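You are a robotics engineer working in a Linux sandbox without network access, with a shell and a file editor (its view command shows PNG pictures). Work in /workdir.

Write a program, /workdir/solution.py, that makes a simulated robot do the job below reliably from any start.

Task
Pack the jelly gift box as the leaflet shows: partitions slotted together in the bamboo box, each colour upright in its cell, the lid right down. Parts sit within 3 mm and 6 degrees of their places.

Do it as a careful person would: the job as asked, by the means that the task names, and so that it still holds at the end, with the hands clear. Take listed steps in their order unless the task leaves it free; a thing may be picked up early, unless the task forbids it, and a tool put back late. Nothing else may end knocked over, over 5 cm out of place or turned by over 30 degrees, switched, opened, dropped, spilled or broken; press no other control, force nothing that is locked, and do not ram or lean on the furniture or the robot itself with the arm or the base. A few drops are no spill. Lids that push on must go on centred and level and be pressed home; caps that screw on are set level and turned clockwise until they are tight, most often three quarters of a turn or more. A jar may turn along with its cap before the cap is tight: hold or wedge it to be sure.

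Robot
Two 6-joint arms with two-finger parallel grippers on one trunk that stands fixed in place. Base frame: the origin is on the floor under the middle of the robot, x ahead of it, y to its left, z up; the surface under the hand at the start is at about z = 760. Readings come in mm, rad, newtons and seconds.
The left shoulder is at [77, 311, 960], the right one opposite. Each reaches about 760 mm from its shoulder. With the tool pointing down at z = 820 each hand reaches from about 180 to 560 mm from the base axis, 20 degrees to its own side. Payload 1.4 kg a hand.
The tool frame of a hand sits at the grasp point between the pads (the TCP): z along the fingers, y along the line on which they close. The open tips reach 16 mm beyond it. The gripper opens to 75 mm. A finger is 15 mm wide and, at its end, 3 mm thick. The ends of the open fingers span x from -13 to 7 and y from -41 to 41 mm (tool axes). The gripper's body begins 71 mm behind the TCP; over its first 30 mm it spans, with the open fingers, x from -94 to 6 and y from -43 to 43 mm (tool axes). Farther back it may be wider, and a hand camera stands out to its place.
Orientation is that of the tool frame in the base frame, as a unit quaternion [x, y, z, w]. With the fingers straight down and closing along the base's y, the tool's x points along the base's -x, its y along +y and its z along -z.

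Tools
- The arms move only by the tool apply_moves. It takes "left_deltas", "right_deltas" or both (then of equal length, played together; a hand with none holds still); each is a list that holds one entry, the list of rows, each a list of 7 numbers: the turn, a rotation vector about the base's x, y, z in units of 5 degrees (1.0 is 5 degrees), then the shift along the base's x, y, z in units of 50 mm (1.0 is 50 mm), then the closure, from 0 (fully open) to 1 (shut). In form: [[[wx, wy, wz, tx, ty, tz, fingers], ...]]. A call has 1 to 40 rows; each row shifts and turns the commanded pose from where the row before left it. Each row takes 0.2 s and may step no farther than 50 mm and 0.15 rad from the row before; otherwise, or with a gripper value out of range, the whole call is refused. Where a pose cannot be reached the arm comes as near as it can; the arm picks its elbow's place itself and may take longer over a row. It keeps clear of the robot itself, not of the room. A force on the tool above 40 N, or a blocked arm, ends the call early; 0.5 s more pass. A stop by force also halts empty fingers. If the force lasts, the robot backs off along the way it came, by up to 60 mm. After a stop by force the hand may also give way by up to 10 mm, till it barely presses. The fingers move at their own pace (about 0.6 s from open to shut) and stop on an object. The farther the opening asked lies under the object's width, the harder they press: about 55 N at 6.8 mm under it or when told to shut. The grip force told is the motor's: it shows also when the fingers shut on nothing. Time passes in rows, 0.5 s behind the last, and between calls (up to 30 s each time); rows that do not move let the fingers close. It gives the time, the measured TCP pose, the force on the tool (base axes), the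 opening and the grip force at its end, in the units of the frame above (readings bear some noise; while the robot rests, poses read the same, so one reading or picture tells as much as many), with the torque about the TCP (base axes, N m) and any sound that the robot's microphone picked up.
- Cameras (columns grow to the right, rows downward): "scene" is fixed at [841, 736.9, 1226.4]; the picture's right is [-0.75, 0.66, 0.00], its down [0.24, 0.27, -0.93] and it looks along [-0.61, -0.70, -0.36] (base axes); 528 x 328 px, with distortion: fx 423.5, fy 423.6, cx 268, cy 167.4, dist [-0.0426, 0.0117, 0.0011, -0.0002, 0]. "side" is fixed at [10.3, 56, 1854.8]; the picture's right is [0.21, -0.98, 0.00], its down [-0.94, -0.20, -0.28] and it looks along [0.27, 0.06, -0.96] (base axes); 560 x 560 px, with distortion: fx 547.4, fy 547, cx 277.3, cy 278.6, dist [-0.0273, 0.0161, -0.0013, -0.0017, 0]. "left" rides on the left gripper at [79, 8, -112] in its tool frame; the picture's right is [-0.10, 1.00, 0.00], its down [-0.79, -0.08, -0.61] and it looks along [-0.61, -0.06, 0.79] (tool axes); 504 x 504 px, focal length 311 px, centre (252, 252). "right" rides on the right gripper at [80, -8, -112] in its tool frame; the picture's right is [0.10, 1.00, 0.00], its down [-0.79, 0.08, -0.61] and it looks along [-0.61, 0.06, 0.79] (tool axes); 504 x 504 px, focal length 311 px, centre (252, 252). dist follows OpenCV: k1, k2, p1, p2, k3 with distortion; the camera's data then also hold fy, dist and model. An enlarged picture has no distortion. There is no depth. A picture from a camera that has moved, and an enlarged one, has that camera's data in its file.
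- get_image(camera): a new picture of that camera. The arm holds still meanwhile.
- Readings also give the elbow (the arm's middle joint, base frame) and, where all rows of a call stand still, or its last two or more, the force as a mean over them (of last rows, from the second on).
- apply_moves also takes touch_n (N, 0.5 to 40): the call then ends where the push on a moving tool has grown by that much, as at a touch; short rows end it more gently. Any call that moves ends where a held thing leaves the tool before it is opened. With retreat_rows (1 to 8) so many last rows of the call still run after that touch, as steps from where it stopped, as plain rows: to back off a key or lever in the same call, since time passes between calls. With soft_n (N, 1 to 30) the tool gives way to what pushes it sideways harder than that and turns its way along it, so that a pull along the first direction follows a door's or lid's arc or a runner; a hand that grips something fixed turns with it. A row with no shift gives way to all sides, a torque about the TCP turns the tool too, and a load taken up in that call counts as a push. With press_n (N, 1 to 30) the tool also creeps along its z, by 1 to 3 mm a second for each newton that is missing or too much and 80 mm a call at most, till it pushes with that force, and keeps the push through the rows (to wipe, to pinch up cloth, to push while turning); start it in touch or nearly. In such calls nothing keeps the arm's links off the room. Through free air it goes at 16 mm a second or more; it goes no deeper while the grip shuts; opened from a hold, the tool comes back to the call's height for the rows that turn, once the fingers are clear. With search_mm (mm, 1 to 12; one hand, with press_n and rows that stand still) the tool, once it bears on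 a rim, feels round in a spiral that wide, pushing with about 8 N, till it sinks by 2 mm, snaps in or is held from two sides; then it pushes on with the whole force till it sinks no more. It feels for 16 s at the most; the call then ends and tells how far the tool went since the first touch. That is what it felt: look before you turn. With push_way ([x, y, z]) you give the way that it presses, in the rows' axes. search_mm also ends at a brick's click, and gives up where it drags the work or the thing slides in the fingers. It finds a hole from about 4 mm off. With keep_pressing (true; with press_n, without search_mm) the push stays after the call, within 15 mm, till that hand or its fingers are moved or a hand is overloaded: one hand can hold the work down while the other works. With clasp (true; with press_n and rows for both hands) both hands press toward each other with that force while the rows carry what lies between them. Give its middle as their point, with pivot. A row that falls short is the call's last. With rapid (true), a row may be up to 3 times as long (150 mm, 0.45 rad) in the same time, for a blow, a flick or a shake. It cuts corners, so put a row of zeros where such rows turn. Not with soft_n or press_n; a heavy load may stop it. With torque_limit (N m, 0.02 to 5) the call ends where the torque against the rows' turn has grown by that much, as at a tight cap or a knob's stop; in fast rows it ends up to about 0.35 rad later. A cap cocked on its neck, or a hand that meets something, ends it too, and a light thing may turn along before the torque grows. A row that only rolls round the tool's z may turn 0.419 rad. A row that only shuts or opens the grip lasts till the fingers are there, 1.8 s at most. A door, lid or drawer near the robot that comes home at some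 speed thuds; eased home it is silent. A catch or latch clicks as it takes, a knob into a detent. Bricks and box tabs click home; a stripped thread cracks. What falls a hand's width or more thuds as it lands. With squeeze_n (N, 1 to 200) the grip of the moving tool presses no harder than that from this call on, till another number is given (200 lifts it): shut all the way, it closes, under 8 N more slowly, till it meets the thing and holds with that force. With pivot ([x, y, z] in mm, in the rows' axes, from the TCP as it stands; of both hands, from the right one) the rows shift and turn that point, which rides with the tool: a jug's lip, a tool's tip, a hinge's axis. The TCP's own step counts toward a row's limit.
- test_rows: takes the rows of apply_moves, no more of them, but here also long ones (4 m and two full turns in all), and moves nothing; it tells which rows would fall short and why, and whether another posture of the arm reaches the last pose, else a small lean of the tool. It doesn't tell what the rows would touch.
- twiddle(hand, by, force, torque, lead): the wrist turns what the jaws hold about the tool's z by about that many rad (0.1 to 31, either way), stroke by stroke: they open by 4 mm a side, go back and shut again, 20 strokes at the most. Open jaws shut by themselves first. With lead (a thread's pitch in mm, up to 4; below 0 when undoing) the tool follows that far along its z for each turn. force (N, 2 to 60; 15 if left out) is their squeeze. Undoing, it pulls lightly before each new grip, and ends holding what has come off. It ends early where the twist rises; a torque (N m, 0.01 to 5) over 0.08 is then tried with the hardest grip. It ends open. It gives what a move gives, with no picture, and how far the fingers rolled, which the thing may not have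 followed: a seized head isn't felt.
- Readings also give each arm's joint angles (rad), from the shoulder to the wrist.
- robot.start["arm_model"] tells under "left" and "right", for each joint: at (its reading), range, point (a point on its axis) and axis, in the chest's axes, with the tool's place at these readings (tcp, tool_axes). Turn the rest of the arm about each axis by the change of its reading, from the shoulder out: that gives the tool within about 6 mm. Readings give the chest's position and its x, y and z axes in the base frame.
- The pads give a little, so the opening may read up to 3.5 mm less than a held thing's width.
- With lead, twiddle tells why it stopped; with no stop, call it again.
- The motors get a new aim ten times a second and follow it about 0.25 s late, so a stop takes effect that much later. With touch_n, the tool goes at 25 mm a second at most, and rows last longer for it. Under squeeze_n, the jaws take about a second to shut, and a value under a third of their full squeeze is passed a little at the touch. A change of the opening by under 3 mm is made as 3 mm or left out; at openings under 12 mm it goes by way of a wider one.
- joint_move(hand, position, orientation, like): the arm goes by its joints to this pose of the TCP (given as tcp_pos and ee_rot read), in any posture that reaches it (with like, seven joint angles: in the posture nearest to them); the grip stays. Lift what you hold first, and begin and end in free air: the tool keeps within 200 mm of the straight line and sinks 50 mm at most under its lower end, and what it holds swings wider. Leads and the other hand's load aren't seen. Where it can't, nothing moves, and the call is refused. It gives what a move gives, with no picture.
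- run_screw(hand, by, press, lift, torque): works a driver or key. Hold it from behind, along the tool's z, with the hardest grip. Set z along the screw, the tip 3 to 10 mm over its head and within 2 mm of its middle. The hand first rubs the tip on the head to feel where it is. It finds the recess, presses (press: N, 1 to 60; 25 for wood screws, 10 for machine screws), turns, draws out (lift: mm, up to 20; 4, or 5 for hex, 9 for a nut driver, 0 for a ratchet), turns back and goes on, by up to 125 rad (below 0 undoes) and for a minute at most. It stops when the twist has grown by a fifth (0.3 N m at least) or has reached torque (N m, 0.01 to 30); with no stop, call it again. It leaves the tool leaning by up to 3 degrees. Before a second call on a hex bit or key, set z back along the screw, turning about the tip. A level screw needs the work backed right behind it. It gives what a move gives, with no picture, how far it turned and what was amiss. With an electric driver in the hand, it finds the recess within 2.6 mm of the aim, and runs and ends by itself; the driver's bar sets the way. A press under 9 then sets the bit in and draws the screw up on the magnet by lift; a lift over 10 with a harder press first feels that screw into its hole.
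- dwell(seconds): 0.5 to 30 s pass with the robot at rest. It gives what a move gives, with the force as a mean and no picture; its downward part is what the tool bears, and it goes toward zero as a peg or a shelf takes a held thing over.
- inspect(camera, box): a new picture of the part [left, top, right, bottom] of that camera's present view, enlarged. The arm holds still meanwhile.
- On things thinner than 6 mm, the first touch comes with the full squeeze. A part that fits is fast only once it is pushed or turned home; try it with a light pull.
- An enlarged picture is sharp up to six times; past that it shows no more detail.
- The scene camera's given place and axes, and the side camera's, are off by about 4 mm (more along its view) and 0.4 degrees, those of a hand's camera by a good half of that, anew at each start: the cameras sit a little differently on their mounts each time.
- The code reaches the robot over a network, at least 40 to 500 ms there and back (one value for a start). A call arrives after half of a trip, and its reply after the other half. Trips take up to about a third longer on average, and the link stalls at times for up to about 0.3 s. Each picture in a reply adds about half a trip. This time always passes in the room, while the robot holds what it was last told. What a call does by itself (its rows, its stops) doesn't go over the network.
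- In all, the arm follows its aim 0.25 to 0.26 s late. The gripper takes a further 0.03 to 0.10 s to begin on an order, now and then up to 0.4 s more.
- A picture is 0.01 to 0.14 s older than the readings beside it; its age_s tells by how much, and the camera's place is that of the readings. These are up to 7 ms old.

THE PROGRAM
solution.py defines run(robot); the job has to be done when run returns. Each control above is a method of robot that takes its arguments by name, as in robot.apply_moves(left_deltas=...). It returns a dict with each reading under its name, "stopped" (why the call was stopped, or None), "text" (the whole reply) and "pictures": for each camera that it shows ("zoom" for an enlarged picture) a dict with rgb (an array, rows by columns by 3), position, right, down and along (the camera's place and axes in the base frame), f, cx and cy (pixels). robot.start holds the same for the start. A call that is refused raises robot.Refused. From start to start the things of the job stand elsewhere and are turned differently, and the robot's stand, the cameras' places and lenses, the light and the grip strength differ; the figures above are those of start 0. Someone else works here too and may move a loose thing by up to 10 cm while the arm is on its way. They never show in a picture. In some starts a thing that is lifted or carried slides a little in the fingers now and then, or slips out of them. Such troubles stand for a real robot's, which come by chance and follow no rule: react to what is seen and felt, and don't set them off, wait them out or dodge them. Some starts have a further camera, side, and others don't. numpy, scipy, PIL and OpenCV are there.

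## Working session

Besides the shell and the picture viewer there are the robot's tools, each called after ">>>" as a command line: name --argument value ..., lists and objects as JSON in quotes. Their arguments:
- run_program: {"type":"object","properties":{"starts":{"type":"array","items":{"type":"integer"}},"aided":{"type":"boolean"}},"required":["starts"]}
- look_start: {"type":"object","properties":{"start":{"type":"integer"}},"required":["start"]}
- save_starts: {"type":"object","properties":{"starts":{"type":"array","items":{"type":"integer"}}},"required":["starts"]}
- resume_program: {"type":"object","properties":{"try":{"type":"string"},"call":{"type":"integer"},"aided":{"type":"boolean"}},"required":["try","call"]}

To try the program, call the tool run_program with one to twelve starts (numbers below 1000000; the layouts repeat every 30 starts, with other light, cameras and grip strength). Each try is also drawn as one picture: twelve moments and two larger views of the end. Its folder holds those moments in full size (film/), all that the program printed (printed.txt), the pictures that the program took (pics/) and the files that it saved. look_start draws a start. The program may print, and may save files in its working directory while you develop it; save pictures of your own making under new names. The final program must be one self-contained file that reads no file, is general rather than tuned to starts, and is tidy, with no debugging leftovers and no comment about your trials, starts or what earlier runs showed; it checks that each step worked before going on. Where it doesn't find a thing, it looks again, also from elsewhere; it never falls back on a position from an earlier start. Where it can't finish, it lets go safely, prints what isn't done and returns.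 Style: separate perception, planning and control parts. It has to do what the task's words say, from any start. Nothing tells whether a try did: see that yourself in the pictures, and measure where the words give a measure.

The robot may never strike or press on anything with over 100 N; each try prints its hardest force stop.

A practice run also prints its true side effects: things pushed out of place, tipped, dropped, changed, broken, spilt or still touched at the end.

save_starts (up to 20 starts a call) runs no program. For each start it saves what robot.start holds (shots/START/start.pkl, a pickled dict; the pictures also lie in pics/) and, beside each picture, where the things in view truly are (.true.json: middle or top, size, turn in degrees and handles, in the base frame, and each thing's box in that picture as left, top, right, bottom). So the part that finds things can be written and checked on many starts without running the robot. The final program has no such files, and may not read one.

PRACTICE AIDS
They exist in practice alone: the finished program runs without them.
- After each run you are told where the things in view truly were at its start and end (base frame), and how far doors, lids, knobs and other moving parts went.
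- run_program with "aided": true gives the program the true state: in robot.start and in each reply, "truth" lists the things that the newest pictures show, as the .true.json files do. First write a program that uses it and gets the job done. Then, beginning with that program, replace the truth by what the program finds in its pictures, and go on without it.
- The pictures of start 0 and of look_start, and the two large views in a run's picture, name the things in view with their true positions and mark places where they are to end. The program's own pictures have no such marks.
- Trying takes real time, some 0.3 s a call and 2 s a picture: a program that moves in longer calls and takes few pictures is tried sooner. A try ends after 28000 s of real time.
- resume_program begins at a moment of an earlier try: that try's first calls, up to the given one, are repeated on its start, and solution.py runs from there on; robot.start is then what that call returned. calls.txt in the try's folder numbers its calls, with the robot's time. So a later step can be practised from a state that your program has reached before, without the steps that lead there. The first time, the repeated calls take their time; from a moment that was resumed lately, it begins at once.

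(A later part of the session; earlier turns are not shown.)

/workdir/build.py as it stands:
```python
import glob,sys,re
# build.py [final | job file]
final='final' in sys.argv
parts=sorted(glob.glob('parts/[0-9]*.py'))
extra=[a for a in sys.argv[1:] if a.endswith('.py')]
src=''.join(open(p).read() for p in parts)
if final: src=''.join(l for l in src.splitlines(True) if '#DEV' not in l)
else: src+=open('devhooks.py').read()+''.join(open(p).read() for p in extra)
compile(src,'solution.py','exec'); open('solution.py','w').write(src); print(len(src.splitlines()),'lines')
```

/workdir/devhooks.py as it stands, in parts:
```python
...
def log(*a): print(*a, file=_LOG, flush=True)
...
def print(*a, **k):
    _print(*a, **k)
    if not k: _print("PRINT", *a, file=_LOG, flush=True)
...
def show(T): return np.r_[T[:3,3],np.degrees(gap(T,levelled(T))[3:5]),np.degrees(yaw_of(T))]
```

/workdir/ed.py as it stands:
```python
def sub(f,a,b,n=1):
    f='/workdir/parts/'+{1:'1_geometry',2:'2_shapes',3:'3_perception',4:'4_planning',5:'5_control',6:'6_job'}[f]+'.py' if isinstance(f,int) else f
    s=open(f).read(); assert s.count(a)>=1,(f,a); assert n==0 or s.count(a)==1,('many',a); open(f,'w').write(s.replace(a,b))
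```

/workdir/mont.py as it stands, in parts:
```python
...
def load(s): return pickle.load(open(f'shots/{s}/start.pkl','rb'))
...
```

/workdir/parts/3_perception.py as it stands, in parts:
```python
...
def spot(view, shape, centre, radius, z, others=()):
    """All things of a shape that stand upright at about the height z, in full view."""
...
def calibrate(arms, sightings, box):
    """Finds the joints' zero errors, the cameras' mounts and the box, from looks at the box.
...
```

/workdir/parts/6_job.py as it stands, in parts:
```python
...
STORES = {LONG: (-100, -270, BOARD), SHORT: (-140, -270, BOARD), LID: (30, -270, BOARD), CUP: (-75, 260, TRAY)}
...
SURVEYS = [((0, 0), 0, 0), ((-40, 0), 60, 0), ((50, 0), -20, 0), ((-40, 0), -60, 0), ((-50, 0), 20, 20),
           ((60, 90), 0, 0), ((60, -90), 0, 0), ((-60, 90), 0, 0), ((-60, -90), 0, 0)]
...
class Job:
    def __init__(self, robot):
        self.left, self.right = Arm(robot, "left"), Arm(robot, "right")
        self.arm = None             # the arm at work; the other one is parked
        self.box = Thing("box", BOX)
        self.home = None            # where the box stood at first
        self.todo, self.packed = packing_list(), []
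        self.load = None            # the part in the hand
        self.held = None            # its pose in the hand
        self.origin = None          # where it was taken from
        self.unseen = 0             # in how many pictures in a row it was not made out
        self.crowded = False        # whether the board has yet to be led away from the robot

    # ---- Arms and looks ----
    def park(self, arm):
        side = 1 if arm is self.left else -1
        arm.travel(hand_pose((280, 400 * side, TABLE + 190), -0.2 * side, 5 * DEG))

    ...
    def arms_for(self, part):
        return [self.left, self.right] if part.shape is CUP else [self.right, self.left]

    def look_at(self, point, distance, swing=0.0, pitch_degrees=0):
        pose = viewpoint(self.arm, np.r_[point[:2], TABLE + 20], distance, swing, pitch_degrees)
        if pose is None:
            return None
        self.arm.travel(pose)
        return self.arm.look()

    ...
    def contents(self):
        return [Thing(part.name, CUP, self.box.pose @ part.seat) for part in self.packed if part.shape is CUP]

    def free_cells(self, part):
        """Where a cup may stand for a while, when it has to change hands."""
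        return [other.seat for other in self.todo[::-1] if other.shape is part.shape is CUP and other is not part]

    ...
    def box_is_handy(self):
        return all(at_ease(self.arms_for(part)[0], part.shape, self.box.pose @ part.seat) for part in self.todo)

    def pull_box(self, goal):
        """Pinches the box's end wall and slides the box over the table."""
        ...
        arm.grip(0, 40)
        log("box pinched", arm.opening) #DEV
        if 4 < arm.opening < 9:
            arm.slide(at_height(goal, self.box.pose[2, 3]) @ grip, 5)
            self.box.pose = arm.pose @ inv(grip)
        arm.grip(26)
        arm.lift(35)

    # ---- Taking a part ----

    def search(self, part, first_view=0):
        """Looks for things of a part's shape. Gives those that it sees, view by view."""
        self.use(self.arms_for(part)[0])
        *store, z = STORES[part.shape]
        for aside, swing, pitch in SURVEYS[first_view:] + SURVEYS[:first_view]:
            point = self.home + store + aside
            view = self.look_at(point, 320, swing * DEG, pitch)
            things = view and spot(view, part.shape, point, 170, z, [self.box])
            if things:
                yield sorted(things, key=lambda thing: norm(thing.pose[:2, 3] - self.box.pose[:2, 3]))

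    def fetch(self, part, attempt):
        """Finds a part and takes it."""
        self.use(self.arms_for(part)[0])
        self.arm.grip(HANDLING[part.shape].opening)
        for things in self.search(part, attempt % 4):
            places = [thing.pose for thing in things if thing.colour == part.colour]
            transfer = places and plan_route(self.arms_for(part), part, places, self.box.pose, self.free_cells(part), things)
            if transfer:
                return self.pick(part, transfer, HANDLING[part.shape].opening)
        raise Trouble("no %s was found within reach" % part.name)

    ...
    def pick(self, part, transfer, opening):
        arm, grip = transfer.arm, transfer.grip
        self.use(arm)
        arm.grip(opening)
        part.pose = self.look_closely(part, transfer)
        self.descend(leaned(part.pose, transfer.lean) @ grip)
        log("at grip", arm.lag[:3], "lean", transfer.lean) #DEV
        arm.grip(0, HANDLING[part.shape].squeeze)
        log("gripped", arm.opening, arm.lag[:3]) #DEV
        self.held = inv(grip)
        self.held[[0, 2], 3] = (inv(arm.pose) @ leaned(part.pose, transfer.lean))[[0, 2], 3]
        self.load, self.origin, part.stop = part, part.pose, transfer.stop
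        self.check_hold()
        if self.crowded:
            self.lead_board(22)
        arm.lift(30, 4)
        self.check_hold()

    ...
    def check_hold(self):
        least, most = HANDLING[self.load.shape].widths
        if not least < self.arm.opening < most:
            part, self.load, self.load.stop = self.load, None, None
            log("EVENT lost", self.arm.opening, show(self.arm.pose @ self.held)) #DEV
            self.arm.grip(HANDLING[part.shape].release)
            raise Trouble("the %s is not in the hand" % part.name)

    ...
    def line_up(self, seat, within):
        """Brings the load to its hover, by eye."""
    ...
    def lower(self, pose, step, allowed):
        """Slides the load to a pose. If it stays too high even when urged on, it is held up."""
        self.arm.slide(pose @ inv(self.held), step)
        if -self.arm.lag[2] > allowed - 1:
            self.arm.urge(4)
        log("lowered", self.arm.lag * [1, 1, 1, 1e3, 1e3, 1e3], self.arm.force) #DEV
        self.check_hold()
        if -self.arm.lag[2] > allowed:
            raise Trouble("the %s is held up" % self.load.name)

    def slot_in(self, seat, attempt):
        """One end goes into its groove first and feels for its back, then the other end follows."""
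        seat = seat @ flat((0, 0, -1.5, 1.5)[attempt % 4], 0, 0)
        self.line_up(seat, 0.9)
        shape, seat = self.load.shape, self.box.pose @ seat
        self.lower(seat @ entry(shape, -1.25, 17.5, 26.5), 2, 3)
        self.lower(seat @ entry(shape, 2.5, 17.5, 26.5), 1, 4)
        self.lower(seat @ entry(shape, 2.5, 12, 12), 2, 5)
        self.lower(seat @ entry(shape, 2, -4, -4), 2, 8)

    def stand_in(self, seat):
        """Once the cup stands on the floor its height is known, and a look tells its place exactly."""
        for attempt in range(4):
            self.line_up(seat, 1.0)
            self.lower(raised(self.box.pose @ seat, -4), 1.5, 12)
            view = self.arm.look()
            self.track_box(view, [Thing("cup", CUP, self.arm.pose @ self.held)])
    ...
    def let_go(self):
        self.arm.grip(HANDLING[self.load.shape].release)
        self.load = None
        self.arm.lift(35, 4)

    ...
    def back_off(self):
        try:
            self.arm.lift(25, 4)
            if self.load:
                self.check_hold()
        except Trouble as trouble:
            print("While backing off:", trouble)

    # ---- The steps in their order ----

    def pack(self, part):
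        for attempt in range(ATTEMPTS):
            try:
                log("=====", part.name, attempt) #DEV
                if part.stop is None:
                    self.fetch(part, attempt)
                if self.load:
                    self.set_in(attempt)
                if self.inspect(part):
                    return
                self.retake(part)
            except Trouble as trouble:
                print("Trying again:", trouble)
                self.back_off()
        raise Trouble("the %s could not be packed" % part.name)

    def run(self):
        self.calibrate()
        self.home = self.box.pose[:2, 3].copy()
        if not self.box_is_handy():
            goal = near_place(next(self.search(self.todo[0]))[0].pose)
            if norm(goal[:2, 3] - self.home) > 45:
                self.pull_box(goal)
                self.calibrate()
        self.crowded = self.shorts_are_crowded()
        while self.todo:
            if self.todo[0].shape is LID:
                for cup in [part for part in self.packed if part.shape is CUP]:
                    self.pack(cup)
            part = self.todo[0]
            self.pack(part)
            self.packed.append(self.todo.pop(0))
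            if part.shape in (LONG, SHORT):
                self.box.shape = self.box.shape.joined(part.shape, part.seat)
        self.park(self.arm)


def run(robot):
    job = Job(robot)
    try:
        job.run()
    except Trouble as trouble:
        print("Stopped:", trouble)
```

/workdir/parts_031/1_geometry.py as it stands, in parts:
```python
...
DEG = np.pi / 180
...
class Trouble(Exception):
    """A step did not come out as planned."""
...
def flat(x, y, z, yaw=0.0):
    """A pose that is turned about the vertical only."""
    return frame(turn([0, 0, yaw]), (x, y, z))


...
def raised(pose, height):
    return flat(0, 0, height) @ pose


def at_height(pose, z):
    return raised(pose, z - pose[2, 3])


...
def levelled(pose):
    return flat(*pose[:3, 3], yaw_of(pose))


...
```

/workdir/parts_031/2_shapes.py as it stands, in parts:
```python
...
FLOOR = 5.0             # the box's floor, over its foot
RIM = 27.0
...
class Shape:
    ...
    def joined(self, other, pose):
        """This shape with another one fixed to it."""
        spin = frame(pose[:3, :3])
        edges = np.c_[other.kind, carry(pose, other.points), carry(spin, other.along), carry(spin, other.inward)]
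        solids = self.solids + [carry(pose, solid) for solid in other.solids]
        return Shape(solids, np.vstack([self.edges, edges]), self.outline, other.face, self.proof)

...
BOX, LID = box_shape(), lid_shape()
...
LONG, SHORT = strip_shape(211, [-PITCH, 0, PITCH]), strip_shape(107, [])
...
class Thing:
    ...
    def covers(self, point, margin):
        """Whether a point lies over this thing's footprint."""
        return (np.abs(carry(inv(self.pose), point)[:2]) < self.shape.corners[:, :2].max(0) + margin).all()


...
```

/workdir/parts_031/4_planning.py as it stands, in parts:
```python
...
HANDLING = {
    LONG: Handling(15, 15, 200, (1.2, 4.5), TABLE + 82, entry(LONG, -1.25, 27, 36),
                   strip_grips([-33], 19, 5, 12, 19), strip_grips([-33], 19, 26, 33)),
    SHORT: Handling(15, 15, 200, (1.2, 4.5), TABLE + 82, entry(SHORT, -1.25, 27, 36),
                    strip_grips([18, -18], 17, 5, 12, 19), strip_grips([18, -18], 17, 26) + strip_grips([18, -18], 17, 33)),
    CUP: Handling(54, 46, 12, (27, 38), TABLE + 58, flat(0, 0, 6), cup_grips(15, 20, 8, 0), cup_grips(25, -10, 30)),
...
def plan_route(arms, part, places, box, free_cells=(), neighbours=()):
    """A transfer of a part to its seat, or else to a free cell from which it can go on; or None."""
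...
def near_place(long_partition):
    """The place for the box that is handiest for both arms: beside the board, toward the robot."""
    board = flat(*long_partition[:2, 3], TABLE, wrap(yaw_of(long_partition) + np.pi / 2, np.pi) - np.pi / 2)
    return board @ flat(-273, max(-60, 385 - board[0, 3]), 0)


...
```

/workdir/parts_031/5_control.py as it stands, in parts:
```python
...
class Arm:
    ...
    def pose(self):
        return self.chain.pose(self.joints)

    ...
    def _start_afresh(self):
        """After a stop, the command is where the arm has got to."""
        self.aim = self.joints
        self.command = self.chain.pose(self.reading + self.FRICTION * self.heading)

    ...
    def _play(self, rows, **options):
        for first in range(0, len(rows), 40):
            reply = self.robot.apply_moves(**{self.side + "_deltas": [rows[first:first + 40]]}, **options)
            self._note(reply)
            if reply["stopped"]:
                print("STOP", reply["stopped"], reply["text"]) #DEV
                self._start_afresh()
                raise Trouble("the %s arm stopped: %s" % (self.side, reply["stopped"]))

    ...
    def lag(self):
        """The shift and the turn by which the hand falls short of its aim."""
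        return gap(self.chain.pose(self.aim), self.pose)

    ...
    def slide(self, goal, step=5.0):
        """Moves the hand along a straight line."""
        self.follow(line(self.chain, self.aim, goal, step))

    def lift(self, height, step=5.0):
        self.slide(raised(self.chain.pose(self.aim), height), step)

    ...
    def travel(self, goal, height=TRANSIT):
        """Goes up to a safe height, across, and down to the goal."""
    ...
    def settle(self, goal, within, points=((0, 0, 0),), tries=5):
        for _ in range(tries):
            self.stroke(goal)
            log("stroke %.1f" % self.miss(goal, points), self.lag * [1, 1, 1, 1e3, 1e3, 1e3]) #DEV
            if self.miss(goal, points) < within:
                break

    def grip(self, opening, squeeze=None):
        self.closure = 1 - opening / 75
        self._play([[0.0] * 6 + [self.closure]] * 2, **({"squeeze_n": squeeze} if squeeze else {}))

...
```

```bash
cd /workdir && cat > e6.py <<'E'
from ed import sub
sub(6,'''        self.crowded = False        # whether the board has yet to be led away from the robot
''','''        self.askew = False          # whether it was held up, which may have turned it in the fingers
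        self.strays = []            # the shape and the place of each part that slipped out
        self.crowded = False        # whether the board has yet to be led away from the robot
        self.near = None            # the handiest place for the box
        self.pulls = 0              # how often the box was pulled toward it
''')
sub(6,'''    # ---- Taking a part ----
''','''    def bring_box_near(self):
        """Pulls the box to where both arms reach all its cells, unless it is there or holds cups."""
        while self.pulls < 3 and not self.contents() and norm(self.near[:2, 3] - self.box.pose[:2, 3]) > 45:
            if self.box_is_handy():
                break
            self.pulls += 1
            self.pull_box(self.near)
            self.calibrate()

    # ---- Taking a part ----
''')
sub(6,'''        *store, z = STORES[part.shape]
        for aside, swing, pitch in SURVEYS[first_view:] + SURVEYS[:first_view]:
            point = self.home + store + aside
            view = self.look_at(point, 320, swing * DEG, pitch)
            things = view and spot(view, part.shape, point, 170, z, [self.box])
''','''        *store, z = STORES[part.shape]
        views = [(self.home + store + aside, *way) for aside, *way in SURVEYS[first_view:] + SURVEYS[:first_view]]
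        strays = [(place, swing, 0) for shape, place in self.strays if shape is part.shape for swing in (0, 50)]
        for point, swing, pitch in strays + views:
            view = self.look_at(point, 320, swing * DEG, pitch)
            things = view and spot(view, part.shape, point, 170, z, [self.box] if part.shape in (LONG, SHORT) else self.contents())
''')
sub(6,'''            transfer = places and plan_route(self.arms_for(part), part, places, self.box.pose, self.free_cells(part), things)
''','''            if places and self.box.covers(places[0][:3, 3], -20):
                part.stop = at_height(levelled(inv(self.box.pose) @ places[0]), FLOOR)
                return
            transfer = places and plan_route(self.arms_for(part), part, places, self.box.pose, self.free_cells(part), things)
''')
sub(6,'''        self.load, self.origin, part.stop = part, part.pose, transfer.stop
''','''        self.load, self.origin, self.askew, part.stop = part, part.pose, False, transfer.stop
''')
sub(6,'''            part, self.load, self.load.stop = self.load, None, None
            log("EVENT lost", self.arm.opening, show(self.arm.pose @ self.held)) #DEV
            self.arm.grip(HANDLING[part.shape].release)
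''','''            part, self.load = self.load, None
            part.stop = None
            self.strays.insert(0, (part.shape, (self.arm.pose @ self.held)[:2, 3]))
            log("EVENT lost", part.name, self.arm.opening, show(self.arm.pose @ self.held)) #DEV
            self.arm.grip(HANDLING[part.shape].release)
''')
sub(6,'''        if -self.arm.lag[2] > allowed:
            raise Trouble("the %s is held up" % self.load.name)

''','''        if -self.arm.lag[2] > allowed:
            self.askew = True
            raise Trouble("the %s is held up" % self.load.name)

    def level_load(self, seat):
        """Lays a partition across the box's rim with a light grip, so that it turns level in the fingers."""
        arm, seat = self.arm, seat @ flat(1.25, 12, 0)
        self.line_up(seat, 1.5)
        rest = self.box.pose @ seat @ flat(-1.25, 0, RIM - FLOOR)
        arm.slide(raised(rest, 5) @ inv(self.held), 3)
        arm.grip(0, 6)
        arm.slide(raised(rest, -6) @ inv(self.held), 1.5)
        arm.grip(0, HANDLING[self.load.shape].squeeze)
        level = at_height(levelled(arm.pose @ self.held), rest[2, 3])
        log("EVENT levelled", arm.lag[:3], arm.force, show(inv(arm.pose @ self.held) @ level)) #DEV
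        self.held[:3, 3], self.askew = (inv(arm.pose) @ level)[:3, 3], False
        arm.lift(15, 3)

''')
sub(6,'''        seat = seat @ flat((0, 0, -1.5, 1.5)[attempt % 4], 0, 0)
''','''        if self.askew:
            self.level_load(seat)
        seat = seat @ flat((0, 0, -1.5, 1.5)[attempt % 4], 0, 0)
''')
sub(6,'''            self.arm.lift(25, 4)
            if self.load:
                self.check_hold()
        except Trouble as trouble:
            print("While backing off:", trouble)
''','''            self.arm.lift(25, 4)
            if self.load:
                self.check_hold()
        except Trouble as trouble:
            print("While backing off:", trouble)

    def put_back(self):
        """Sets the load down where it was taken from."""
        hand = self.origin @ inv(self.held)
        above = at_height(self.origin, HANDLING[self.load.shape].carry_height) @ inv(self.held)
        self.arm.travel(above, above[2, 3])
        self.arm.settle(raised(hand, 16), 1.5)
        self.arm.slide(raised(hand, -2), 2)
        self.let_go()

    def withdraw(self):
        """Leaves the hands empty and clear of the work."""
        try:
            if self.load:
                self.put_back()
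            if self.arm:
                self.park(self.arm)
        except Trouble as trouble:
            print("While withdrawing:", trouble)
''')
sub(6,'''                if part.stop is None:
                    self.fetch(part, attempt)
''','''                if part.stop is None:
                    self.bring_box_near()
                    self.fetch(part, attempt)
''')
sub(6,'''        if not self.box_is_handy():
            goal = near_place(next(self.search(self.todo[0]))[0].pose)
            if norm(goal[:2, 3] - self.home) > 45:
                self.pull_box(goal)
                self.calibrate()
        self.crowded''','''        partitions = next(self.search(self.todo[0]), None)
        if partitions is None:
            raise Trouble("the long partition was not found")
        self.near = near_place(partitions[0].pose)
        self.crowded''')
sub(6,'''                self.box.shape = self.box.shape.joined(part.shape, part.seat)
        self.park(self.arm)
''','''                self.box.shape = self.box.shape.joined(part.shape, part.seat)
''')
sub(6,'''        print("Stopped:", trouble)
''','''        print("Stopped:", trouble)
        print("Not packed:", ", ".join(part.name for part in job.todo))
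    job.withdraw()
''')
sub(5,'''            reply = self.robot.apply_moves(**{self.side + "_deltas": [rows[first:first + 40]]}, **options)
''','''            try:
                reply = self.robot.apply_moves(**{self.side + "_deltas": [rows[first:first + 40]]}, **options)
            except self.robot.Refused as refusal:
                self._start_afresh()
                raise Trouble("a move was refused: %s" % refusal)
''')
sub(5,'''print("STOP", reply["stopped"], reply["text"]) #DEV''','''log("EVENT stop", reply["stopped"], self.force, show(self.pose)) #DEV''')
E
python e6.py && python build.py && sed -n '/def _start_afresh/,/def reaches/p' parts/5_control.py
```

```text
1615 lines
    def _start_afresh(self):
        """After a stop, the command is where the arm has got to."""
        self.aim = self.joints
        self.command = self.chain.pose(self.reading + self.FRICTION * self.heading)

    def reaches(self, *poses, room=1.0):
```

```bash
cd /workdir && python - <<'E'
from ed import sub
sub(6,"self.held[:3, 3], self.askew = (inv(arm.pose) @ level)[:3, 3], False","self.held, self.askew = inv(arm.pose) @ level, False")
E
python build.py
```

```text
1615 lines
```

>>> run_program --starts '[2,15,30,31,33,34]' --aided true

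```text
start 2: the program ran to its end; ended at 1138 s after 609 calls; force stops 0; side effects: none; picture: runs/032_start2/film.png
truly, at the start (base frame, mm): bamboo box middle [394.0, -111.0, 773.0], turned -90.0 degrees; jelly cup middle [227.0, 219.0, 783.0], turned -97.0 degrees; jelly cup middle [219.0, 153.0, 783.0], turned -57.0 degrees; jelly cup middle [211.0, 86.0, 783.0], turned -17.0 degrees; jelly cup middle [293.0, 212.0, 783.0], turned 23.0 degrees; jelly cup middle [278.0, 79.0, 783.0], turned 103.0 degrees; jelly cup middle [360.0, 204.0, 783.0], turned 143.0 degrees; jelly cup middle [352.0, 137.0, 783.0], turned -177.0 degrees; jelly cup middle [344.0, 71.0, 783.0], turned -137.0 degrees; long partition middle [278.0, -370.0, 777.0], turned -90.0 degrees; short partition middle [176.0, -370.0, 777.0], turned -90.0 degrees; short partition middle [210.0, -370.0, 777.0], turned -90.0 degrees; short partition middle [244.0, -370.0, 777.0], turned -90.0 degrees; clear lid middle [383.0, -370.0, 799.0], turned -90.0 degrees; blue jelly cup middle [285.0, 145.0, 783.0], turned 63.0 degrees; partition board middle [305.0, -370.0, 767.0], turned -90.0 degrees
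truly, at the end (base frame, mm): bamboo box middle [398.0, -112.0, 773.0], turned -89.0 degrees; jelly cup middle [423.0, -87.0, 784.0], turned -138.0 degrees; jelly cup middle [423.0, -34.0, 784.0], turned -76.0 degrees; jelly cup middle [370.0, -36.0, 784.0], turned -48.0 degrees; jelly cup middle [371.0, -88.0, 784.0], turned -8.0 degrees; jelly cup middle [371.0, -139.0, 784.0], turned 95.0 degrees; jelly cup middle [425.0, -190.0, 784.0], turned 89.0 degrees; jelly cup middle [424.0, -138.0, 784.0], turned 149.0 degrees; jelly cup middle [372.0, -192.0, 784.0], turned -166.0 degrees; long partition middle [398.0, -112.0, 776.0], turned 91.0 degrees; short partition middle [399.0, -164.0, 776.0], turned 1.0 degrees; short partition middle [398.0, -112.0, 776.0], turned 1.0 degrees; short partition middle [397.0, -61.0, 776.0], turned 1.0 degrees; clear lid middle [399.0, -111.0, 798.0], turned -89.0 degrees; partition board middle [328.0, -368.0, 767.0], turned -90.0 degrees; blue jelly cup middle [285.0, 145.0, 783.0], turned 63.0 degrees
Trying again: the fingers came down on something
Trying again: the fingers came down on something
Trying again: the short partition is held up
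Trying again: the green cup is not where it was

start 15: the program ran to its end; ended at 469 s after 178 calls; force stops 0; side effects: none; picture: runs/032_start15/film.png
truly, at the start (base frame, mm): bamboo box middle [511.0, 67.0, 773.0], turned -86.0 degrees; jelly cup middle [390.0, 408.0, 783.0], turned -83.0 degrees; jelly cup middle [363.0, 349.0, 783.0], turned -125.0 degrees; jelly cup middle [362.0, 291.0, 783.0], turned -28.0 degrees; jelly cup middle [452.0, 393.0, 783.0], turned 162.0 degrees; jelly cup middle [426.0, 271.0, 783.0], turned 92.0 degrees; jelly cup middle [512.0, 375.0, 783.0], turned -179.0 degrees; jelly cup middle [510.0, 315.0, 783.0], turned 172.0 degrees; jelly cup middle [490.0, 251.0, 783.0], turned -148.0 degrees; long partition middle [424.0, -205.0, 777.0], turned -90.0 degrees; short partition middle [322.0, -204.0, 777.0], turned -90.0 degrees; short partition middle [356.0, -204.0, 777.0], turned -90.0 degrees; short partition middle [390.0, -205.0, 777.0], turned -90.0 degrees; clear lid middle [583.0, -254.0, 799.0], turned -7.0 degrees; blue jelly cup middle [446.0, 335.0, 783.0], turned 52.0 degrees; jelly tray middle [446.0, 335.0, 766.0], turned -108.0 degrees
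truly, at the end (base frame, mm): bamboo box middle [381.0, 60.0, 773.0], turned -90.0 degrees; jelly cup middle [390.0, 408.0, 783.0], turned -83.0 degrees; jelly cup middle [363.0, 349.0, 783.0], turned -125.0 degrees; jelly cup middle [362.0, 291.0, 783.0], turned -28.0 degrees; jelly cup middle [452.0, 393.0, 783.0], turned 162.0 degrees; jelly cup middle [426.0, 271.0, 783.0], turned 92.0 degrees; jelly cup middle [512.0, 375.0, 783.0], turned -179.0 degrees; jelly cup middle [510.0, 315.0, 783.0], turned 172.0 degrees; jelly cup middle [490.0, 251.0, 783.0], turned -148.0 degrees; long partition middle [381.0, 60.0, 776.0], turned -90.0 degrees; short partition middle [322.0, -204.0, 777.0], turned -90.0 degrees; short partition middle [356.0, -204.0, 777.0], turned -90.0 degrees; short partition middle [389.0, -205.0, 777.0], turned -90.0 degrees; clear lid middle [582.0, -254.0, 799.0], turned -7.0 degrees; blue jelly cup middle [446.0, 335.0, 783.0], turned 52.0 degrees; jelly tray middle [446.0, 335.0, 766.0], turned -108.0 degrees
Trying again: the short partition is not seen in the hand
Trying again: the short partition is not seen in the hand
Trying again: the short partition is not seen in the hand
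Trying again: the short partition is not seen in the hand
Trying again: the short partition is not seen in the hand
Trying again: the short partition is not seen in the hand
Trying again: the short partition is not seen in the hand
Trying again: the short partition is not seen in the hand
Stopped: the short partition could not be packed
Not packed: short partition, short partition, short partition, red cup, purple cup, green cup, orange cup, orange cup, green cup, purple cup, red cup, lid

start 30: the program ran to its end; ended at 818 s after 429 calls; force stops 0; side effects: none; picture: runs/032_start30/film.png
truly, at the start (base frame, mm): bamboo box middle [400.0, 0.0, 773.0], turned -90.0 degrees; jelly cup middle [242.0, 333.0, 783.0], turned -86.0 degrees; jelly cup middle [246.0, 266.0, 783.0], turned -46.0 degrees; jelly cup middle [251.0, 199.0, 783.0], turned -6.0 degrees; jelly cup middle [304.0, 354.0, 783.0], turned 145.0 degrees; jelly cup middle [318.0, 204.0, 783.0], turned 114.0 degrees; jelly cup middle [375.0, 342.0, 783.0], turned 154.0 degrees; jelly cup middle [380.0, 275.0, 783.0], turned -166.0 degrees; jelly cup middle [391.0, 194.0, 783.0], turned 62.0 degrees; long partition middle [327.0, -261.0, 777.0], turned -87.0 degrees; short partition middle [225.0, -266.0, 777.0], turned -87.0 degrees; short partition middle [259.0, -264.0, 777.0], turned -87.0 degrees; short partition middle [293.0, -263.0, 777.0], turned -87.0 degrees; clear lid middle [432.0, -255.0, 799.0], turned -87.0 degrees; blue jelly cup middle [313.0, 270.0, 783.0], turned 74.0 degrees; jelly tray middle [313.0, 270.0, 766.0], turned -86.0 degrees
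truly, at the end (base frame, mm): bamboo box middle [402.0, 1.0, 773.0], turned -90.0 degrees; jelly cup middle [428.0, 28.0, 784.0], turned -113.0 degrees; jelly cup middle [428.0, 79.0, 784.0], turned -46.0 degrees; jelly cup middle [428.0, -77.0, 784.0], turned -25.0 degrees; jelly cup middle [375.0, 27.0, 784.0], turned 93.0 degrees; jelly cup middle [376.0, -25.0, 784.0], turned 89.0 degrees; jelly cup middle [375.0, 80.0, 784.0], turned 112.0 degrees; jelly cup middle [428.0, -25.0, 784.0], turned 157.0 degrees; jelly cup middle [376.0, -77.0, 784.0], turned 30.0 degrees; long partition middle [403.0, 1.0, 776.0], turned -90.0 degrees; short partition middle [403.0, -51.0, 776.0], turned 180.0 degrees; short partition middle [403.0, 0.0, 776.0], turned -180.0 degrees; short partition middle [403.0, 53.0, 776.0], turned -180.0 degrees; clear lid middle [402.0, 2.0, 798.0], turned -90.0 degrees; blue jelly cup middle [313.0, 270.0, 783.0], turned 74.0 degrees; jelly tray middle [313.0, 270.0, 766.0], turned -86.0 degrees

start 31: the program ran to its end; ended at 823 s after 435 calls; force stops 0; side effects: none; picture: runs/032_start31/film.png
truly, at the start (base frame, mm): bamboo box middle [406.0, -47.0, 773.0], turned -89.0 degrees; jelly cup middle [279.0, 298.0, 783.0], turned -103.0 degrees; jelly cup middle [263.0, 233.0, 783.0], turned -63.0 degrees; jelly cup middle [251.0, 154.0, 783.0], turned -34.0 degrees; jelly cup middle [344.0, 282.0, 783.0], turned 17.0 degrees; jelly cup middle [318.0, 135.0, 783.0], turned 72.0 degrees; jelly cup middle [409.0, 267.0, 783.0], turned 137.0 degrees; jelly cup middle [394.0, 202.0, 783.0], turned 177.0 degrees; jelly cup middle [378.0, 137.0, 783.0], turned -143.0 degrees; long partition middle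 [305.0, -311.0, 777.0], turned -88.0 degrees; short partition middle [203.0, -315.0, 777.0], turned -88.0 degrees; short partition middle [237.0, -314.0, 777.0], turned -88.0 degrees; short partition middle [271.0, -312.0, 777.0], turned -88.0 degrees; clear lid middle [480.0, -381.0, 798.0], turned -5.0 degrees; partition board middle [332.0, -310.0, 767.0], turned -88.0 degrees; blue jelly cup middle [329.0, 217.0, 783.0], turned 57.0 degrees
truly, at the end (base frame, mm): bamboo box middle [408.0, -46.0, 773.0], turned -89.0 degrees; jelly cup middle [432.0, -19.0, 784.0], turned -142.0 degrees; jelly cup middle [431.0, 33.0, 784.0], turned -81.0 degrees; jelly cup middle [436.0, -123.0, 784.0], turned -57.0 degrees; jelly cup middle [434.0, -71.0, 784.0], turned -25.0 degrees; jelly cup middle [382.0, -72.0, 784.0], turned 55.0 degrees; jelly cup middle [379.0, 32.0, 784.0], turned 102.0 degrees; jelly cup middle [381.0, -20.0, 784.0], turned 147.0 degrees; jelly cup middle [385.0, -125.0, 784.0], turned -170.0 degrees; long partition middle [408.0, -46.0, 776.0], turned 91.0 degrees; short partition middle [410.0, -98.0, 776.0], turned 1.0 degrees; short partition middle [408.0, -46.0, 776.0], turned 1.0 degrees; short partition middle [407.0, 5.0, 776.0], turned 1.0 degrees; clear lid middle [408.0, -45.0, 798.0], turned 91.0 degrees; partition board middle [357.0, -310.0, 767.0], turned -88.0 degrees; blue jelly cup middle [329.0, 217.0, 783.0], turned 57.0 degrees

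start 33: the program ran to its end; ended at 907 s after 453 calls; force stops 0; side effects: none; picture: runs/032_start33/film.png
truly, at the start (base frame, mm): bamboo box middle [493.0, -6.0, 773.0], turned -85.0 degrees; jelly cup middle [364.0, 344.0, 783.0], turned -85.0 degrees; jelly cup middle [380.0, 268.0, 783.0], turned -170.0 degrees; jelly cup middle [375.0, 211.0, 783.0], turned -5.0 degrees; jelly cup middle [431.0, 350.0, 783.0], turned 35.0 degrees; jelly cup middle [441.0, 216.0, 783.0], turned 115.0 degrees; jelly cup middle [497.0, 355.0, 783.0], turned 155.0 degrees; jelly cup middle [503.0, 288.0, 783.0], turned -165.0 degrees; jelly cup middle [508.0, 221.0, 783.0], turned -125.0 degrees; long partition middle [431.0, -266.0, 777.0], turned -90.0 degrees; short partition middle [329.0, -266.0, 777.0], turned -90.0 degrees; short partition middle [363.0, -266.0, 777.0], turned -90.0 degrees; short partition middle [397.0, -266.0, 777.0], turned -90.0 degrees; clear lid middle [536.0, -267.0, 799.0], turned -90.0 degrees; blue jelly cup middle [436.0, 283.0, 783.0], turned 75.0 degrees; jelly tray middle [436.0, 283.0, 766.0], turned -85.0 degrees
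truly, at the end (base frame, mm): bamboo box middle [414.0, 1.0, 773.0], turned -90.0 degrees; jelly cup middle [387.0, -24.0, 784.0], turned -139.0 degrees; jelly cup middle [387.0, -77.0, 784.0], turned 145.0 degrees; jelly cup middle [439.0, -75.0, 784.0], turned -34.0 degrees; jelly cup middle [387.0, 28.0, 784.0], turned -14.0 degrees; jelly cup middle [440.0, 27.0, 784.0], turned 90.0 degrees; jelly cup middle [388.0, 79.0, 784.0], turned 112.0 degrees; jelly cup middle [439.0, -24.0, 784.0], turned 155.0 degrees; jelly cup middle [438.0, 80.0, 784.0], turned -146.0 degrees; long partition middle [414.0, 1.0, 776.0], turned -90.0 degrees; short partition middle [415.0, -51.0, 776.0], turned -180.0 degrees; short partition middle [414.0, 1.0, 776.0], turned 180.0 degrees; short partition middle [414.0, 53.0, 776.0], turned -180.0 degrees; clear lid middle [415.0, 0.0, 798.0], turned -90.0 degrees; blue jelly cup middle [436.0, 283.0, 783.0], turned 75.0 degrees; jelly tray middle [436.0, 283.0, 766.0], turned -85.0 degrees

start 34: the program ran to its end; ended at 1082 s after 495 calls; force stops 0; side effects: none; picture: runs/032_start34/film.png
truly, at the start (base frame, mm): bamboo box middle [443.0, -56.0, 773.0], turned -73.0 degrees; jelly cup middle [310.0, 279.0, 783.0], turned -96.0 degrees; jelly cup middle [303.0, 212.0, 783.0], turned -56.0 degrees; jelly cup middle [296.0, 146.0, 783.0], turned -16.0 degrees; jelly cup middle [377.0, 272.0, 783.0], turned 24.0 degrees; jelly cup middle [363.0, 139.0, 783.0], turned 104.0 degrees; jelly cup middle [444.0, 265.0, 783.0], turned 144.0 degrees; jelly cup middle [436.0, 198.0, 783.0], turned -176.0 degrees; jelly cup middle [429.0, 131.0, 783.0], turned -136.0 degrees; long partition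 middle [378.0, -320.0, 777.0], turned -90.0 degrees; short partition middle [276.0, -320.0, 777.0], turned -90.0 degrees; short partition middle [310.0, -320.0, 777.0], turned -90.0 degrees; short partition middle [344.0, -320.0, 777.0], turned -90.0 degrees; clear lid middle [483.0, -320.0, 799.0], turned -90.0 degrees; blue jelly cup middle [370.0, 205.0, 783.0], turned 64.0 degrees; jelly tray middle [370.0, 205.0, 766.0], turned -96.0 degrees
truly, at the end (base frame, mm): bamboo box middle [391.0, -51.0, 773.0], turned -89.0 degrees; jelly cup middle [416.0, -25.0, 784.0], turned -135.0 degrees; jelly cup middle [414.0, 26.0, 784.0], turned -73.0 degrees; jelly cup middle [417.0, -129.0, 784.0], turned -47.0 degrees; jelly cup middle [416.0, -78.0, 784.0], turned -18.0 degrees; jelly cup middle [364.0, -77.0, 784.0], turned 80.0 degrees; jelly cup middle [363.0, 27.0, 784.0], turned 105.0 degrees; jelly cup middle [364.0, -25.0, 784.0], turned 151.0 degrees; jelly cup middle [365.0, -129.0, 784.0], turned -167.0 degrees; long partition middle [390.0, -52.0, 776.0], turned 91.0 degrees; short partition middle [391.0, -103.0, 776.0], turned 0.0 degrees; short partition middle [391.0, -51.0, 776.0], turned 1.0 degrees; short partition middle [390.0, 1.0, 776.0], turned 1.0 degrees; clear lid middle [392.0, -51.0, 798.0], turned -89.0 degrees; partition board middle [408.0, -320.0, 767.0], turned -90.0 degrees; blue jelly cup middle [370.0, 205.0, 783.0], turned 64.0 degrees
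```

```bash
cd /workdir; python rep.py 32; grep -h "^calibrated" runs/032*/log.txt; awk '/===== short partition 0/,/===== short partition 3/' runs/032_start15/log.txt | cut -c1-150
```

```text
start2 153 pics cal66:1.09 |lon [board shift 12 [ 9.9  0.1 -0.1] [-5.7 -1.8  3.4]] [board shift 24 [19.9 -0.6 -0.3] [-6.6 -2.2  3.7]] [board shift 36 [28.2 -1.9  0. ] [-6.9 -0.6  4.3]] [board shift 48 [21.3 -1.5 -0.1] [-5.3  0.1  2.4]] 0.1/1.1 |sho 0.1/1.1 |sho 0.1/0.7 |sho <fingers came down on something> |sho1 <fingers came down on something> |sho2 <short is held up> |sho3 [EVENT levelled [-0.4 -0.4 -6.3] [-1.3 -1.1  4.9] [ 0.   0.  -0.2  0.3 -0.1 -0. ]] 0.2/0.5 |red 164.2/0.1 |red1 0.2/0.2 |pur 156.7/0.1 |pur1 1.4/0.1 |gre <green cup is not where it was> |gre1 116.5/0.1 |gre2 0.3/0.0 |ora 0.6/0.0 |ora 0.7/0.1 |gre 1.2/0.2 |pur (slid [ 2.4 -0.2  0.  -0.   0.  -0. ]) (slid [-2.4 -0.2 -0.  -0.   0.1 -0. ]) 0.4/0.1 |red 1.3/0.1 |red 0.4/0.1 |pur 1.5/0.0 |gre 0.3/0.0 |ora 0.6/0.0 |ora 0.6/0.1 |gre 1.1/0.2 |pur 0.4/0.2 |red 1.3/0.2 |lid 1.5/0.9
     moved: #017 clear lid [23.  3.  0.]; #017 partition board [24.  2.  0.]
start15 53 pics cal66:0.92 |lon [box pinched 6.6] cal66:1.06 0.1/1.2 |sho <short is not seen in hand> |sho1 <short is not seen in hand> |sho2 <short is not seen in hand> |sho3 <short is not seen in hand> |sho4 <short is not seen in hand> |sho5 <short is not seen in hand> |sho6 <short is not seen in hand> |sho7 <short is not seen in hand> <Stopped: short could not be packed> <Not packed: short partition, short partition, short partitio>
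     moved: #016 bamboo box [-129.   -7.    0.]
start30 118 pics cal66:1.00 |lon 0.1/1.0 |sho 0.3/1.1 |sho 0.1/0.5 |sho 0.0/0.4 |red 0.1/0.2 |pur 0.8/0.2 |gre 0.5/0.0 |ora 1.2/0.2 |ora 1.0/0.1 |gre 1.7/0.1 |pur 0.8/0.1 |red 1.4/0.1 |red 0.1/0.2 |pur 0.8/0.1 |gre 0.6/0.1 |ora 1.2/0.2 |ora 1.0/0.1 |gre 1.6/0.1 |pur 0.7/0.1 |red 1.3/0.1 |lid 1.2/0.1
start31 119 pics cal66:0.88 |lon [board shift 12 [10.1  0.2 -0.2] [-4.8 -1.2  1.7]] [board shift 24 [20.6  0.3  0.1] [-7.6 -2.6  0.6]] [board shift 36 [31.1  0.5  0. ] [-7.9 -0.9  3.8]] [board shift 48 [21.5  0.3  0.1] [-5.5 -0.7  1.6]] 0.1/0.9 |sho 0.3/0.7 |sho 0.0/0.7 |sho 0.0/0.3 |red 165.8/0.1 |red1 0.9/0.1 |pur 1.5/0.2 |gre 0.7/0.1 |ora 1.0/0.1 |ora (slid [ 4.2 -1.3  2.2  0.2 -4.5 -0. ]) 1.8/0.1 |gre 1.1/0.1 |pur 1.4/0.1 |red 1.6/0.1 |red 0.4/0.1 |pur 1.6/0.2 |gre 0.8/0.1 |ora 1.1/0.1 |ora 1.8/0.1 |gre 1.1/0.1 |pur 1.3/0.1 |red 1.7/0.1 |lid (slid [-0.2  2.9  0.9  3.1  0.3 -0.2]) 1.5/0.3
     moved: #017 clear lid [22.  1.  0.]; #018 partition board [24.  0.  0.]
start33 138 pics cal66:34.53 cal56:0.77 |lon [box pinched 6.6] cal66:1.23 0.2/1.1 |sho 0.2/1.0 |sho 0.2/0.4 |sho 0.1/0.4 |red (slid [-0.1 -0.2 -1.9  0.2  2.6  0. ]) (slid [ 6.5 -0.5  0.   0.   0.4  0. ]) 2.0/0.1 |pur 1.1/0.1 |gre 1.3/0.2 |ora 1.2/0.2 |ora (slid [ 2.8 -0.8  0.   0.   0.2  0. ]) 0.6/0.1 |gre 1.8/0.1 |pur 1.5/0.1 |red 0.4/0.1 |red 2.0/0.1 |pur 1.1/0.2 |gre 1.3/0.2 |ora 1.2/0.1 |ora 0.6/0.1 |gre 1.8/0.1 |pur 1.4/0.1 |red 0.4/0.0 |lid 2.0/1.3
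     moved: #016 bamboo box [-82.   5.   0.]
start34 135 pics cal66:1.11 |lon [box pinched 6.4] cal66:1.25 0.1/0.8 |sho 0.2/0.9 |sho 0.1/0.4 |sho 0.4/1.1 |red 163.9/0.0 |red1 0.5/0.1 |pur 0.3/0.1 |gre 1.3/0.1 |ora 0.6/0.1 |ora 0.8/0.2 |gre 0.5/0.0 |pur 1.5/0.0 |red 0.3/0.0 |red 0.8/0.1 |pur 0.2/0.1 |gre 1.2/0.1 |ora 0.6/0.1 |ora 0.8/0.1 |gre 0.5/0.0 |pur 1.5/0.1 |red 0.4/0.0 |lid 3.3/2.1 |lid1 0.3/1.3
     moved: #016 bamboo box [-56.   3.   0.]
calibrated 6 6 [509.6  84.1 760.3   0.    0.  -84.5] [1.4 0.8 0.8 0.7 1.3 1.1 1.  0.5 0.9 0.7 0.6 0.7] 0.92
calibrated 6 6 [378.7  72.6 759.2   0.    0.  -88.1] [1.1 0.7 1.2 1.  1.6 0.5 0.7 0.9 0.6 1.4 0.8 1.4] 1.06
calibrated 6 6 [ 382.3 -109.4  759.8    0.     0.   -90.3] [0.8 1.3 1.1 0.9 0.8 0.6 1.7 1.  1.3 1.3 1.1 0.6] 1.09
calibrated 6 6 [413.    2.3 759.4   0.    0.  -89.3] [0.7 0.3 0.9 1.1 0.7 0.9 1.  0.4 1.8 1.5 1.  0.9] 1.00
calibrated 6 6 [401.4 -52.8 760.3   0.    0.  -89.9] [0.9 0.7 1.1 0.7 0.6 0.5 1.1 0.8 0.7 1.2 1.1 0.7] 0.88
calibrated 6 6 [481.4 -17.1 759.4   0.    0.  -86.4] [  1.    0.9   0.4 119.6   1.4   1.1   0.8   0.3   1.1   0.8   0.9   0.6] 34.53
calibrated 5 6 [481.4 -16.6 759.9   0.    0.  -86.2] [0.7 0.8 0.4 1.1 0.6 0.7 0.3 1.  0.7 1.  0.6] 0.77
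calibrated 6 6 [397.2 -10.7 761.    0.    0.  -91.8] [0.8 2.6 1.4 0.8 0.6 0.7 1.1 0.6 1.3 1.6 0.8 0.8] 1.23
calibrated 6 6 [438.7 -47.9 760.4   0.    0.  -71.8] [0.8 0.6 0.8 1.4 0.7 0.8 1.8 0.5 1.3 1.4 1.5 0.5] 1.11
calibrated 6 6 [382.8 -46.7 760.2   0.    0.  -88.3] [1.5 0.7 1.3 1.3 1.6 1.  1.4 1.2 1.4 1.3 1.2 0.6] 1.25
===== short partition 0
    #35 SHORT [ 393.4 -194.8  766.1    0.    -0.   -87.6] 1.00 50 err [ 3.4 10.2  0.1] yaw -90.0 tilt 0 ['0.70', '0.72']
    #35 SHORT [ 360.  -196.1  766.1    0.    -0.   -87.6] 1.00 50 err [4.  7.9 0.1] yaw -90.0 tilt 0 ['0.70', '0.62']
    #35 SHORT [ 326.5 -197.4  766.2    0.    -0.   -87.7] 1.00 50 err [4.5 6.6 0.2] yaw -90.0 tilt 0 ['0.70', '0.70']
    #36 SHORT [ 393.7 -197.   766.2   -0.    -0.    92.2] 0.82 32 err [3.7 8.  0.2] yaw -90.0 tilt 0 ['0.91']
stroke 1.6 [ 0.7 -1.4  0.2 -0.1 -2.5 -2.6]
at grip [ 0.7 -1.5  0.8] lean 0
gripped 2.0 [ 0.6 -1.4  1.2]
    #37 SHORT [376.4 126.4 841.9  -0.3   5.2   2.1] 1.00 0 err [-7.7 13.5  5.8] yaw 180.0 tilt 5 ['0.94']
held moved [ 0.5  0.  -0.   0.   0.   0. ]
    #37 BOX [378.3  73.9 761.2   0.3   0.4 -87.7] 0.98 249 err [-2.6 13.8  1.7] yaw -90.0 tilt 0 
line up 13.3 [-0.3  0.9 75.4 -0.4  4.8 -0.3]
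stroke 1.4 [-1.2  0.6 -0.  -0.3 -4.7  4.4]
stroke 0.7 [ 0.2  0.5 -0.4  0.   1.4  2.6]
    #38 SHORT [375.4 125.1 798.1   0.    5.1   2.3] 1.00 0 err [-8.6 14.1  6.1] yaw 180.0 tilt 5 ['0.61']
    #38 SHORT [375.4 125.1 798.1   0.    5.1   2.3] 1.00 0 err [-8.6 14.1  6.1] yaw 180.0 tilt 5 ['0.61']
PRINT Trying again: the short partition is not seen in the hand
===== short partition 1
    #39 SHORT [373.9 125.1 840.3  -0.2   5.2   2.5] 1.00 0 err [-7.1 13.1  6.2] yaw -180.0 tilt 5 ['0.96']
held moved [-0.  0. -0.  0.  0. -0.]
    #39 BOX [378.6  74.3 762.    0.3   0.3 -87.7] 0.95 247 err [-2.4 14.2  2.5] yaw -90.0 tilt 0 
line up 12.6 [-3.1 -0.6 73.  -0.3  4.9  0.2]
stroke 0.3 [ 0.2  0.  -0.7 -2.8 -0.3  0.4]
    #40 SHORT [374.5 125.4 798.    0.1   5.3   2.3] 1.00 0 err [-9.4 13.4  6. ] yaw 180.0 tilt 6 ['0.58']
    #40 SHORT [374.6 125.4 798.    0.1   5.3   2.3] 1.00 0 err [-9.4 13.4  6. ] yaw 180.0 tilt 6 ['0.58']
PRINT Trying again: the short partition is not seen in the hand
===== short partition 2
    #41 SHORT [375.3 126.4 840.7  -0.1   5.2   2.5] 1.00 0 err [-7.7 13.5  6.7] yaw -180.0 tilt 6 ['0.95']
held moved [-0.  0. -0.  0.  0.  0.]
    #41 BOX [378.5  74.  762.    0.3   0.3 -87.7] 0.98 248 err [-2.4 13.9  2.5] yaw -90.0 tilt 0 
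line up 12.7 [ 0.   1.  73.4 -0.3  4.9  0.1]
stroke 0.7 [-0.3  0.6 -0.4 -2.   2.7 -2.9]
    #42 SHORT [373.7 124.7 797.7   0.2   5.    2.4] 1.00 0 err [-8.3 13.7  5.6] yaw -180.0 tilt 5 ['0.55']
    #42 SHORT [373.7 124.7 797.7   0.2   5.    2.4] 1.00 0 err [-8.4 13.7  5.6] yaw -180.0 tilt 5 ['0.55']
PRINT Trying again: the short partition is not seen in the hand
===== short partition 3
```

```bash
cd /workdir && cat > u2.py <<'E'
from dev import *
import re
for run in map(int,sys.argv[1:]):
  for d in sorted(glob.glob(f'runs/{run:03d}_start*'),key=lambda d:int(d.split('start')[1])):
    st=int(d.split('start')[1]); o=[]
    try: L=open(d+'/log.txt').read()
    except: continue
    for sec in L.split('=====')[1:]:
        h=sec.split()
        if h[1]!='partition': continue
        i=sec.find('lowered')
        if i<0: continue
        s=sec[:i]
        P=re.findall(r'#(\d+) (LONG|SHORT) \[(.*?)\] .*?err \[(.*?)\] yaw (\S+) tilt (\d+)',s); B=re.findall(r'#(\d+) BOX \[(.*?)\] .*?err \[(.*?)\]',s)
        if not P or not B: continue
        p=np.array(P[-1][2].split(),float); e=np.array(P[-1][3].split(),float)-np.array(B[-1][2].split(),float); y=p[5]*DEG
        o.append('%s%s a%+.1f z%+.1f t%s/%.0f%s'%(h[0][0],h[2] if h[2]!='0' else '',e[0]*np.cos(y)+e[1]*np.sin(y),e[2],P[-1][5],np.hypot(p[3],p[4]),'*' if 'held up' in sec else ''))
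    print(run,st,' | '.join(o))
E
python u2.py 27 29 31 32
```

```text
27 1 l a+0.5 z-0.1 t2/2 | s a+1.1 z+0.7 t5/5 | s a+0.3 z+3.0 t0/5* | s1 a-0.2 z+2.2 t1/5* | s2 a-0.3 z+2.4 t1/5* | s3 a-0.3 z+2.0 t2/5 | s a-0.3 z+0.2 t4/5
27 2 l a+0.4 z+1.0 t2/2 | s a-0.4 z+1.4 t5/5 | s a+0.4 z+0.7 t4/5
27 4 l a-0.2 z+1.5 t2/2 | s a-2.0 z+2.0 t4/5 | s a-0.2 z+1.3 t5/5 | s a+1.3 z+2.0 t4/5
27 7 l a+0.0 z+4.1 t3/2 | s a-3.4 z+3.4 t5/5* | s1 a-3.5 z+3.2 t5/5 | s a+0.4 z+3.4 t5/5 | s a+2.9 z+2.9 t5/6
27 9 l a+0.3 z+0.2 t2/3 | s a-0.4 z+0.5 t4/5 | s a-0.0 z+0.4 t5/5 | s a-0.0 z+1.0 t5/5
27 10 l a+0.7 z+2.4 t3/3 | s a-2.9 z+2.7 t5/5 | s a+0.5 z+1.7 t5/5* | s1 a+0.3 z+1.9 t5/5 | s a+1.7 z+1.5 t5/6
27 11 l a+0.6 z+1.1 t2/2 | s a+0.9 z+1.9 t4/5 | s a-0.0 z+1.3 t5/5 | s a-0.7 z+0.7 t4/5
27 12 l a+0.6 z+5.1 t6/3 | s a-1.8 z+2.8 t5/5 | s a+0.0 z+2.8 t5/5 | s a+0.0 z+2.7 t5/5
27 13 l a-0.1 z+1.0 t2/2 | s a+1.0 z+1.8 t4/5 | s a+0.0 z+0.4 t4/6 | s a-0.1 z+0.6 t4/5
27 16 l a-0.6 z+1.1 t2/2 | s a-0.7 z+1.6 t5/5 | s a-0.2 z+1.8 t5/5 | s a+0.1 z+1.2 t5/5
27 18 l a+0.4 z+1.4 t3/3
27 19 l a+0.2 z+0.8 t3/3 | s a+0.5 z+0.7 t5/5 | s a-0.3 z+0.9 t5/5 | s a+1.3 z+0.3 t5/5
29 2 l a+1.1 z+1.0 t2/2 | s a+0.4 z+1.3 t5/5 | s a-0.2 z+0.3 t5/5 | s a+0.1 z-0.6 t5/5
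29 10 l a+0.2 z+2.1 t3/3 | s a-3.6 z+2.3 t5/5 | s a+0.4 z+2.0 t5/5 | s a+1.8 z+1.8 t5/5
29 11 l a-0.0 z+1.1 t2/2 | s a+0.4 z+2.4 t4/5 | s a+0.1 z+1.1 t4/5 | s a+0.3 z+1.0 t4/5
29 14 l a+0.9 z+1.1 t2/3 | s a-0.4 z+0.5 t5/5 | s a-0.5 z+1.2 t5/5 | s a+0.5 z+1.3 t5/5
29 16 l a-0.4 z+1.3 t2/2 | s a+0.4 z+1.1 t5/5 | s a+1.0 z+0.5 t5/5 | s a+0.5 z+0.2 t4/5
29 18 l a-0.1 z+1.0 t3/3 | s a+0.0 z+0.8 t5/5 | s a-0.6 z+0.9 t5/5 | s a-0.7 z-0.3 t5/5
31 2 
31 11 l a+0.2 z+0.8 t2/2 | s a+0.6 z+2.0 t4/5 | s a+0.3 z+1.6 t4/5 | s a+0.1 z+1.7 t4/5
31 15 l a+0.6 z+3.9 t3/2* | l2 a+1.1 z+4.9 t6/3* | l3 a+1.1 z+2.7 t3/2 | s1 a-4.1 z+3.6 t5/5* | s2 a-4.6 z+3.4 t6/5 | s a-0.4 z+2.4 t5/5 | s a+2.2 z+2.6 t5/5
31 16 l a+0.2 z+0.7 t2/2 | s a-0.2 z+0.7 t5/5 | s a+0.6 z+1.1 t5/5 | s a+0.5 z+0.4 t5/5
31 17 l a+0.5 z+2.2 t3/2 | s1 a-3.2 z+1.8 t5/5 | s a-0.4 z+2.6 t5/5 | s a+2.5 z+0.9 t5/5
31 35 l a+0.2 z+2.4 t2/2 | s a-0.9 z+2.2 t5/5 | s a+0.2 z+2.6 t5/5 | s a+0.6 z+3.0 t5/6
32 2 l a+0.3 z+1.2 t2/2 | s a+0.1 z+0.9 t5/5 | s a-0.3 z+1.0 t5/5 | s2 a-0.3 z-0.2 t5/5* | s3 a-0.4 z-0.2 t5/5
32 15 l a+0.3 z+3.7 t3/3
32 30 l a+0.2 z+1.7 t3/3 | s a-1.6 z+0.5 t6/5 | s a-0.2 z+1.9 t5/5 | s a+1.1 z+1.1 t5/5
32 31 l a+0.8 z-0.3 t2/2 | s a+0.9 z+1.6 t2/5 | s a-0.1 z-0.2 t5/5 | s a-0.8 z-0.8 t4/5
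32 33 l a+0.4 z+2.7 t3/3 | s a+1.3 z+1.5 t5/5 | s a+0.1 z-0.2 t5/5 | s a-1.4 z-0.2 t5/6
32 34 l a-0.1 z+1.0 t3/3 | s a-1.0 z+1.2 t4/5 | s a-0.3 z+0.8 t4/5 | s a+1.1 z+0.7 t4/5
```

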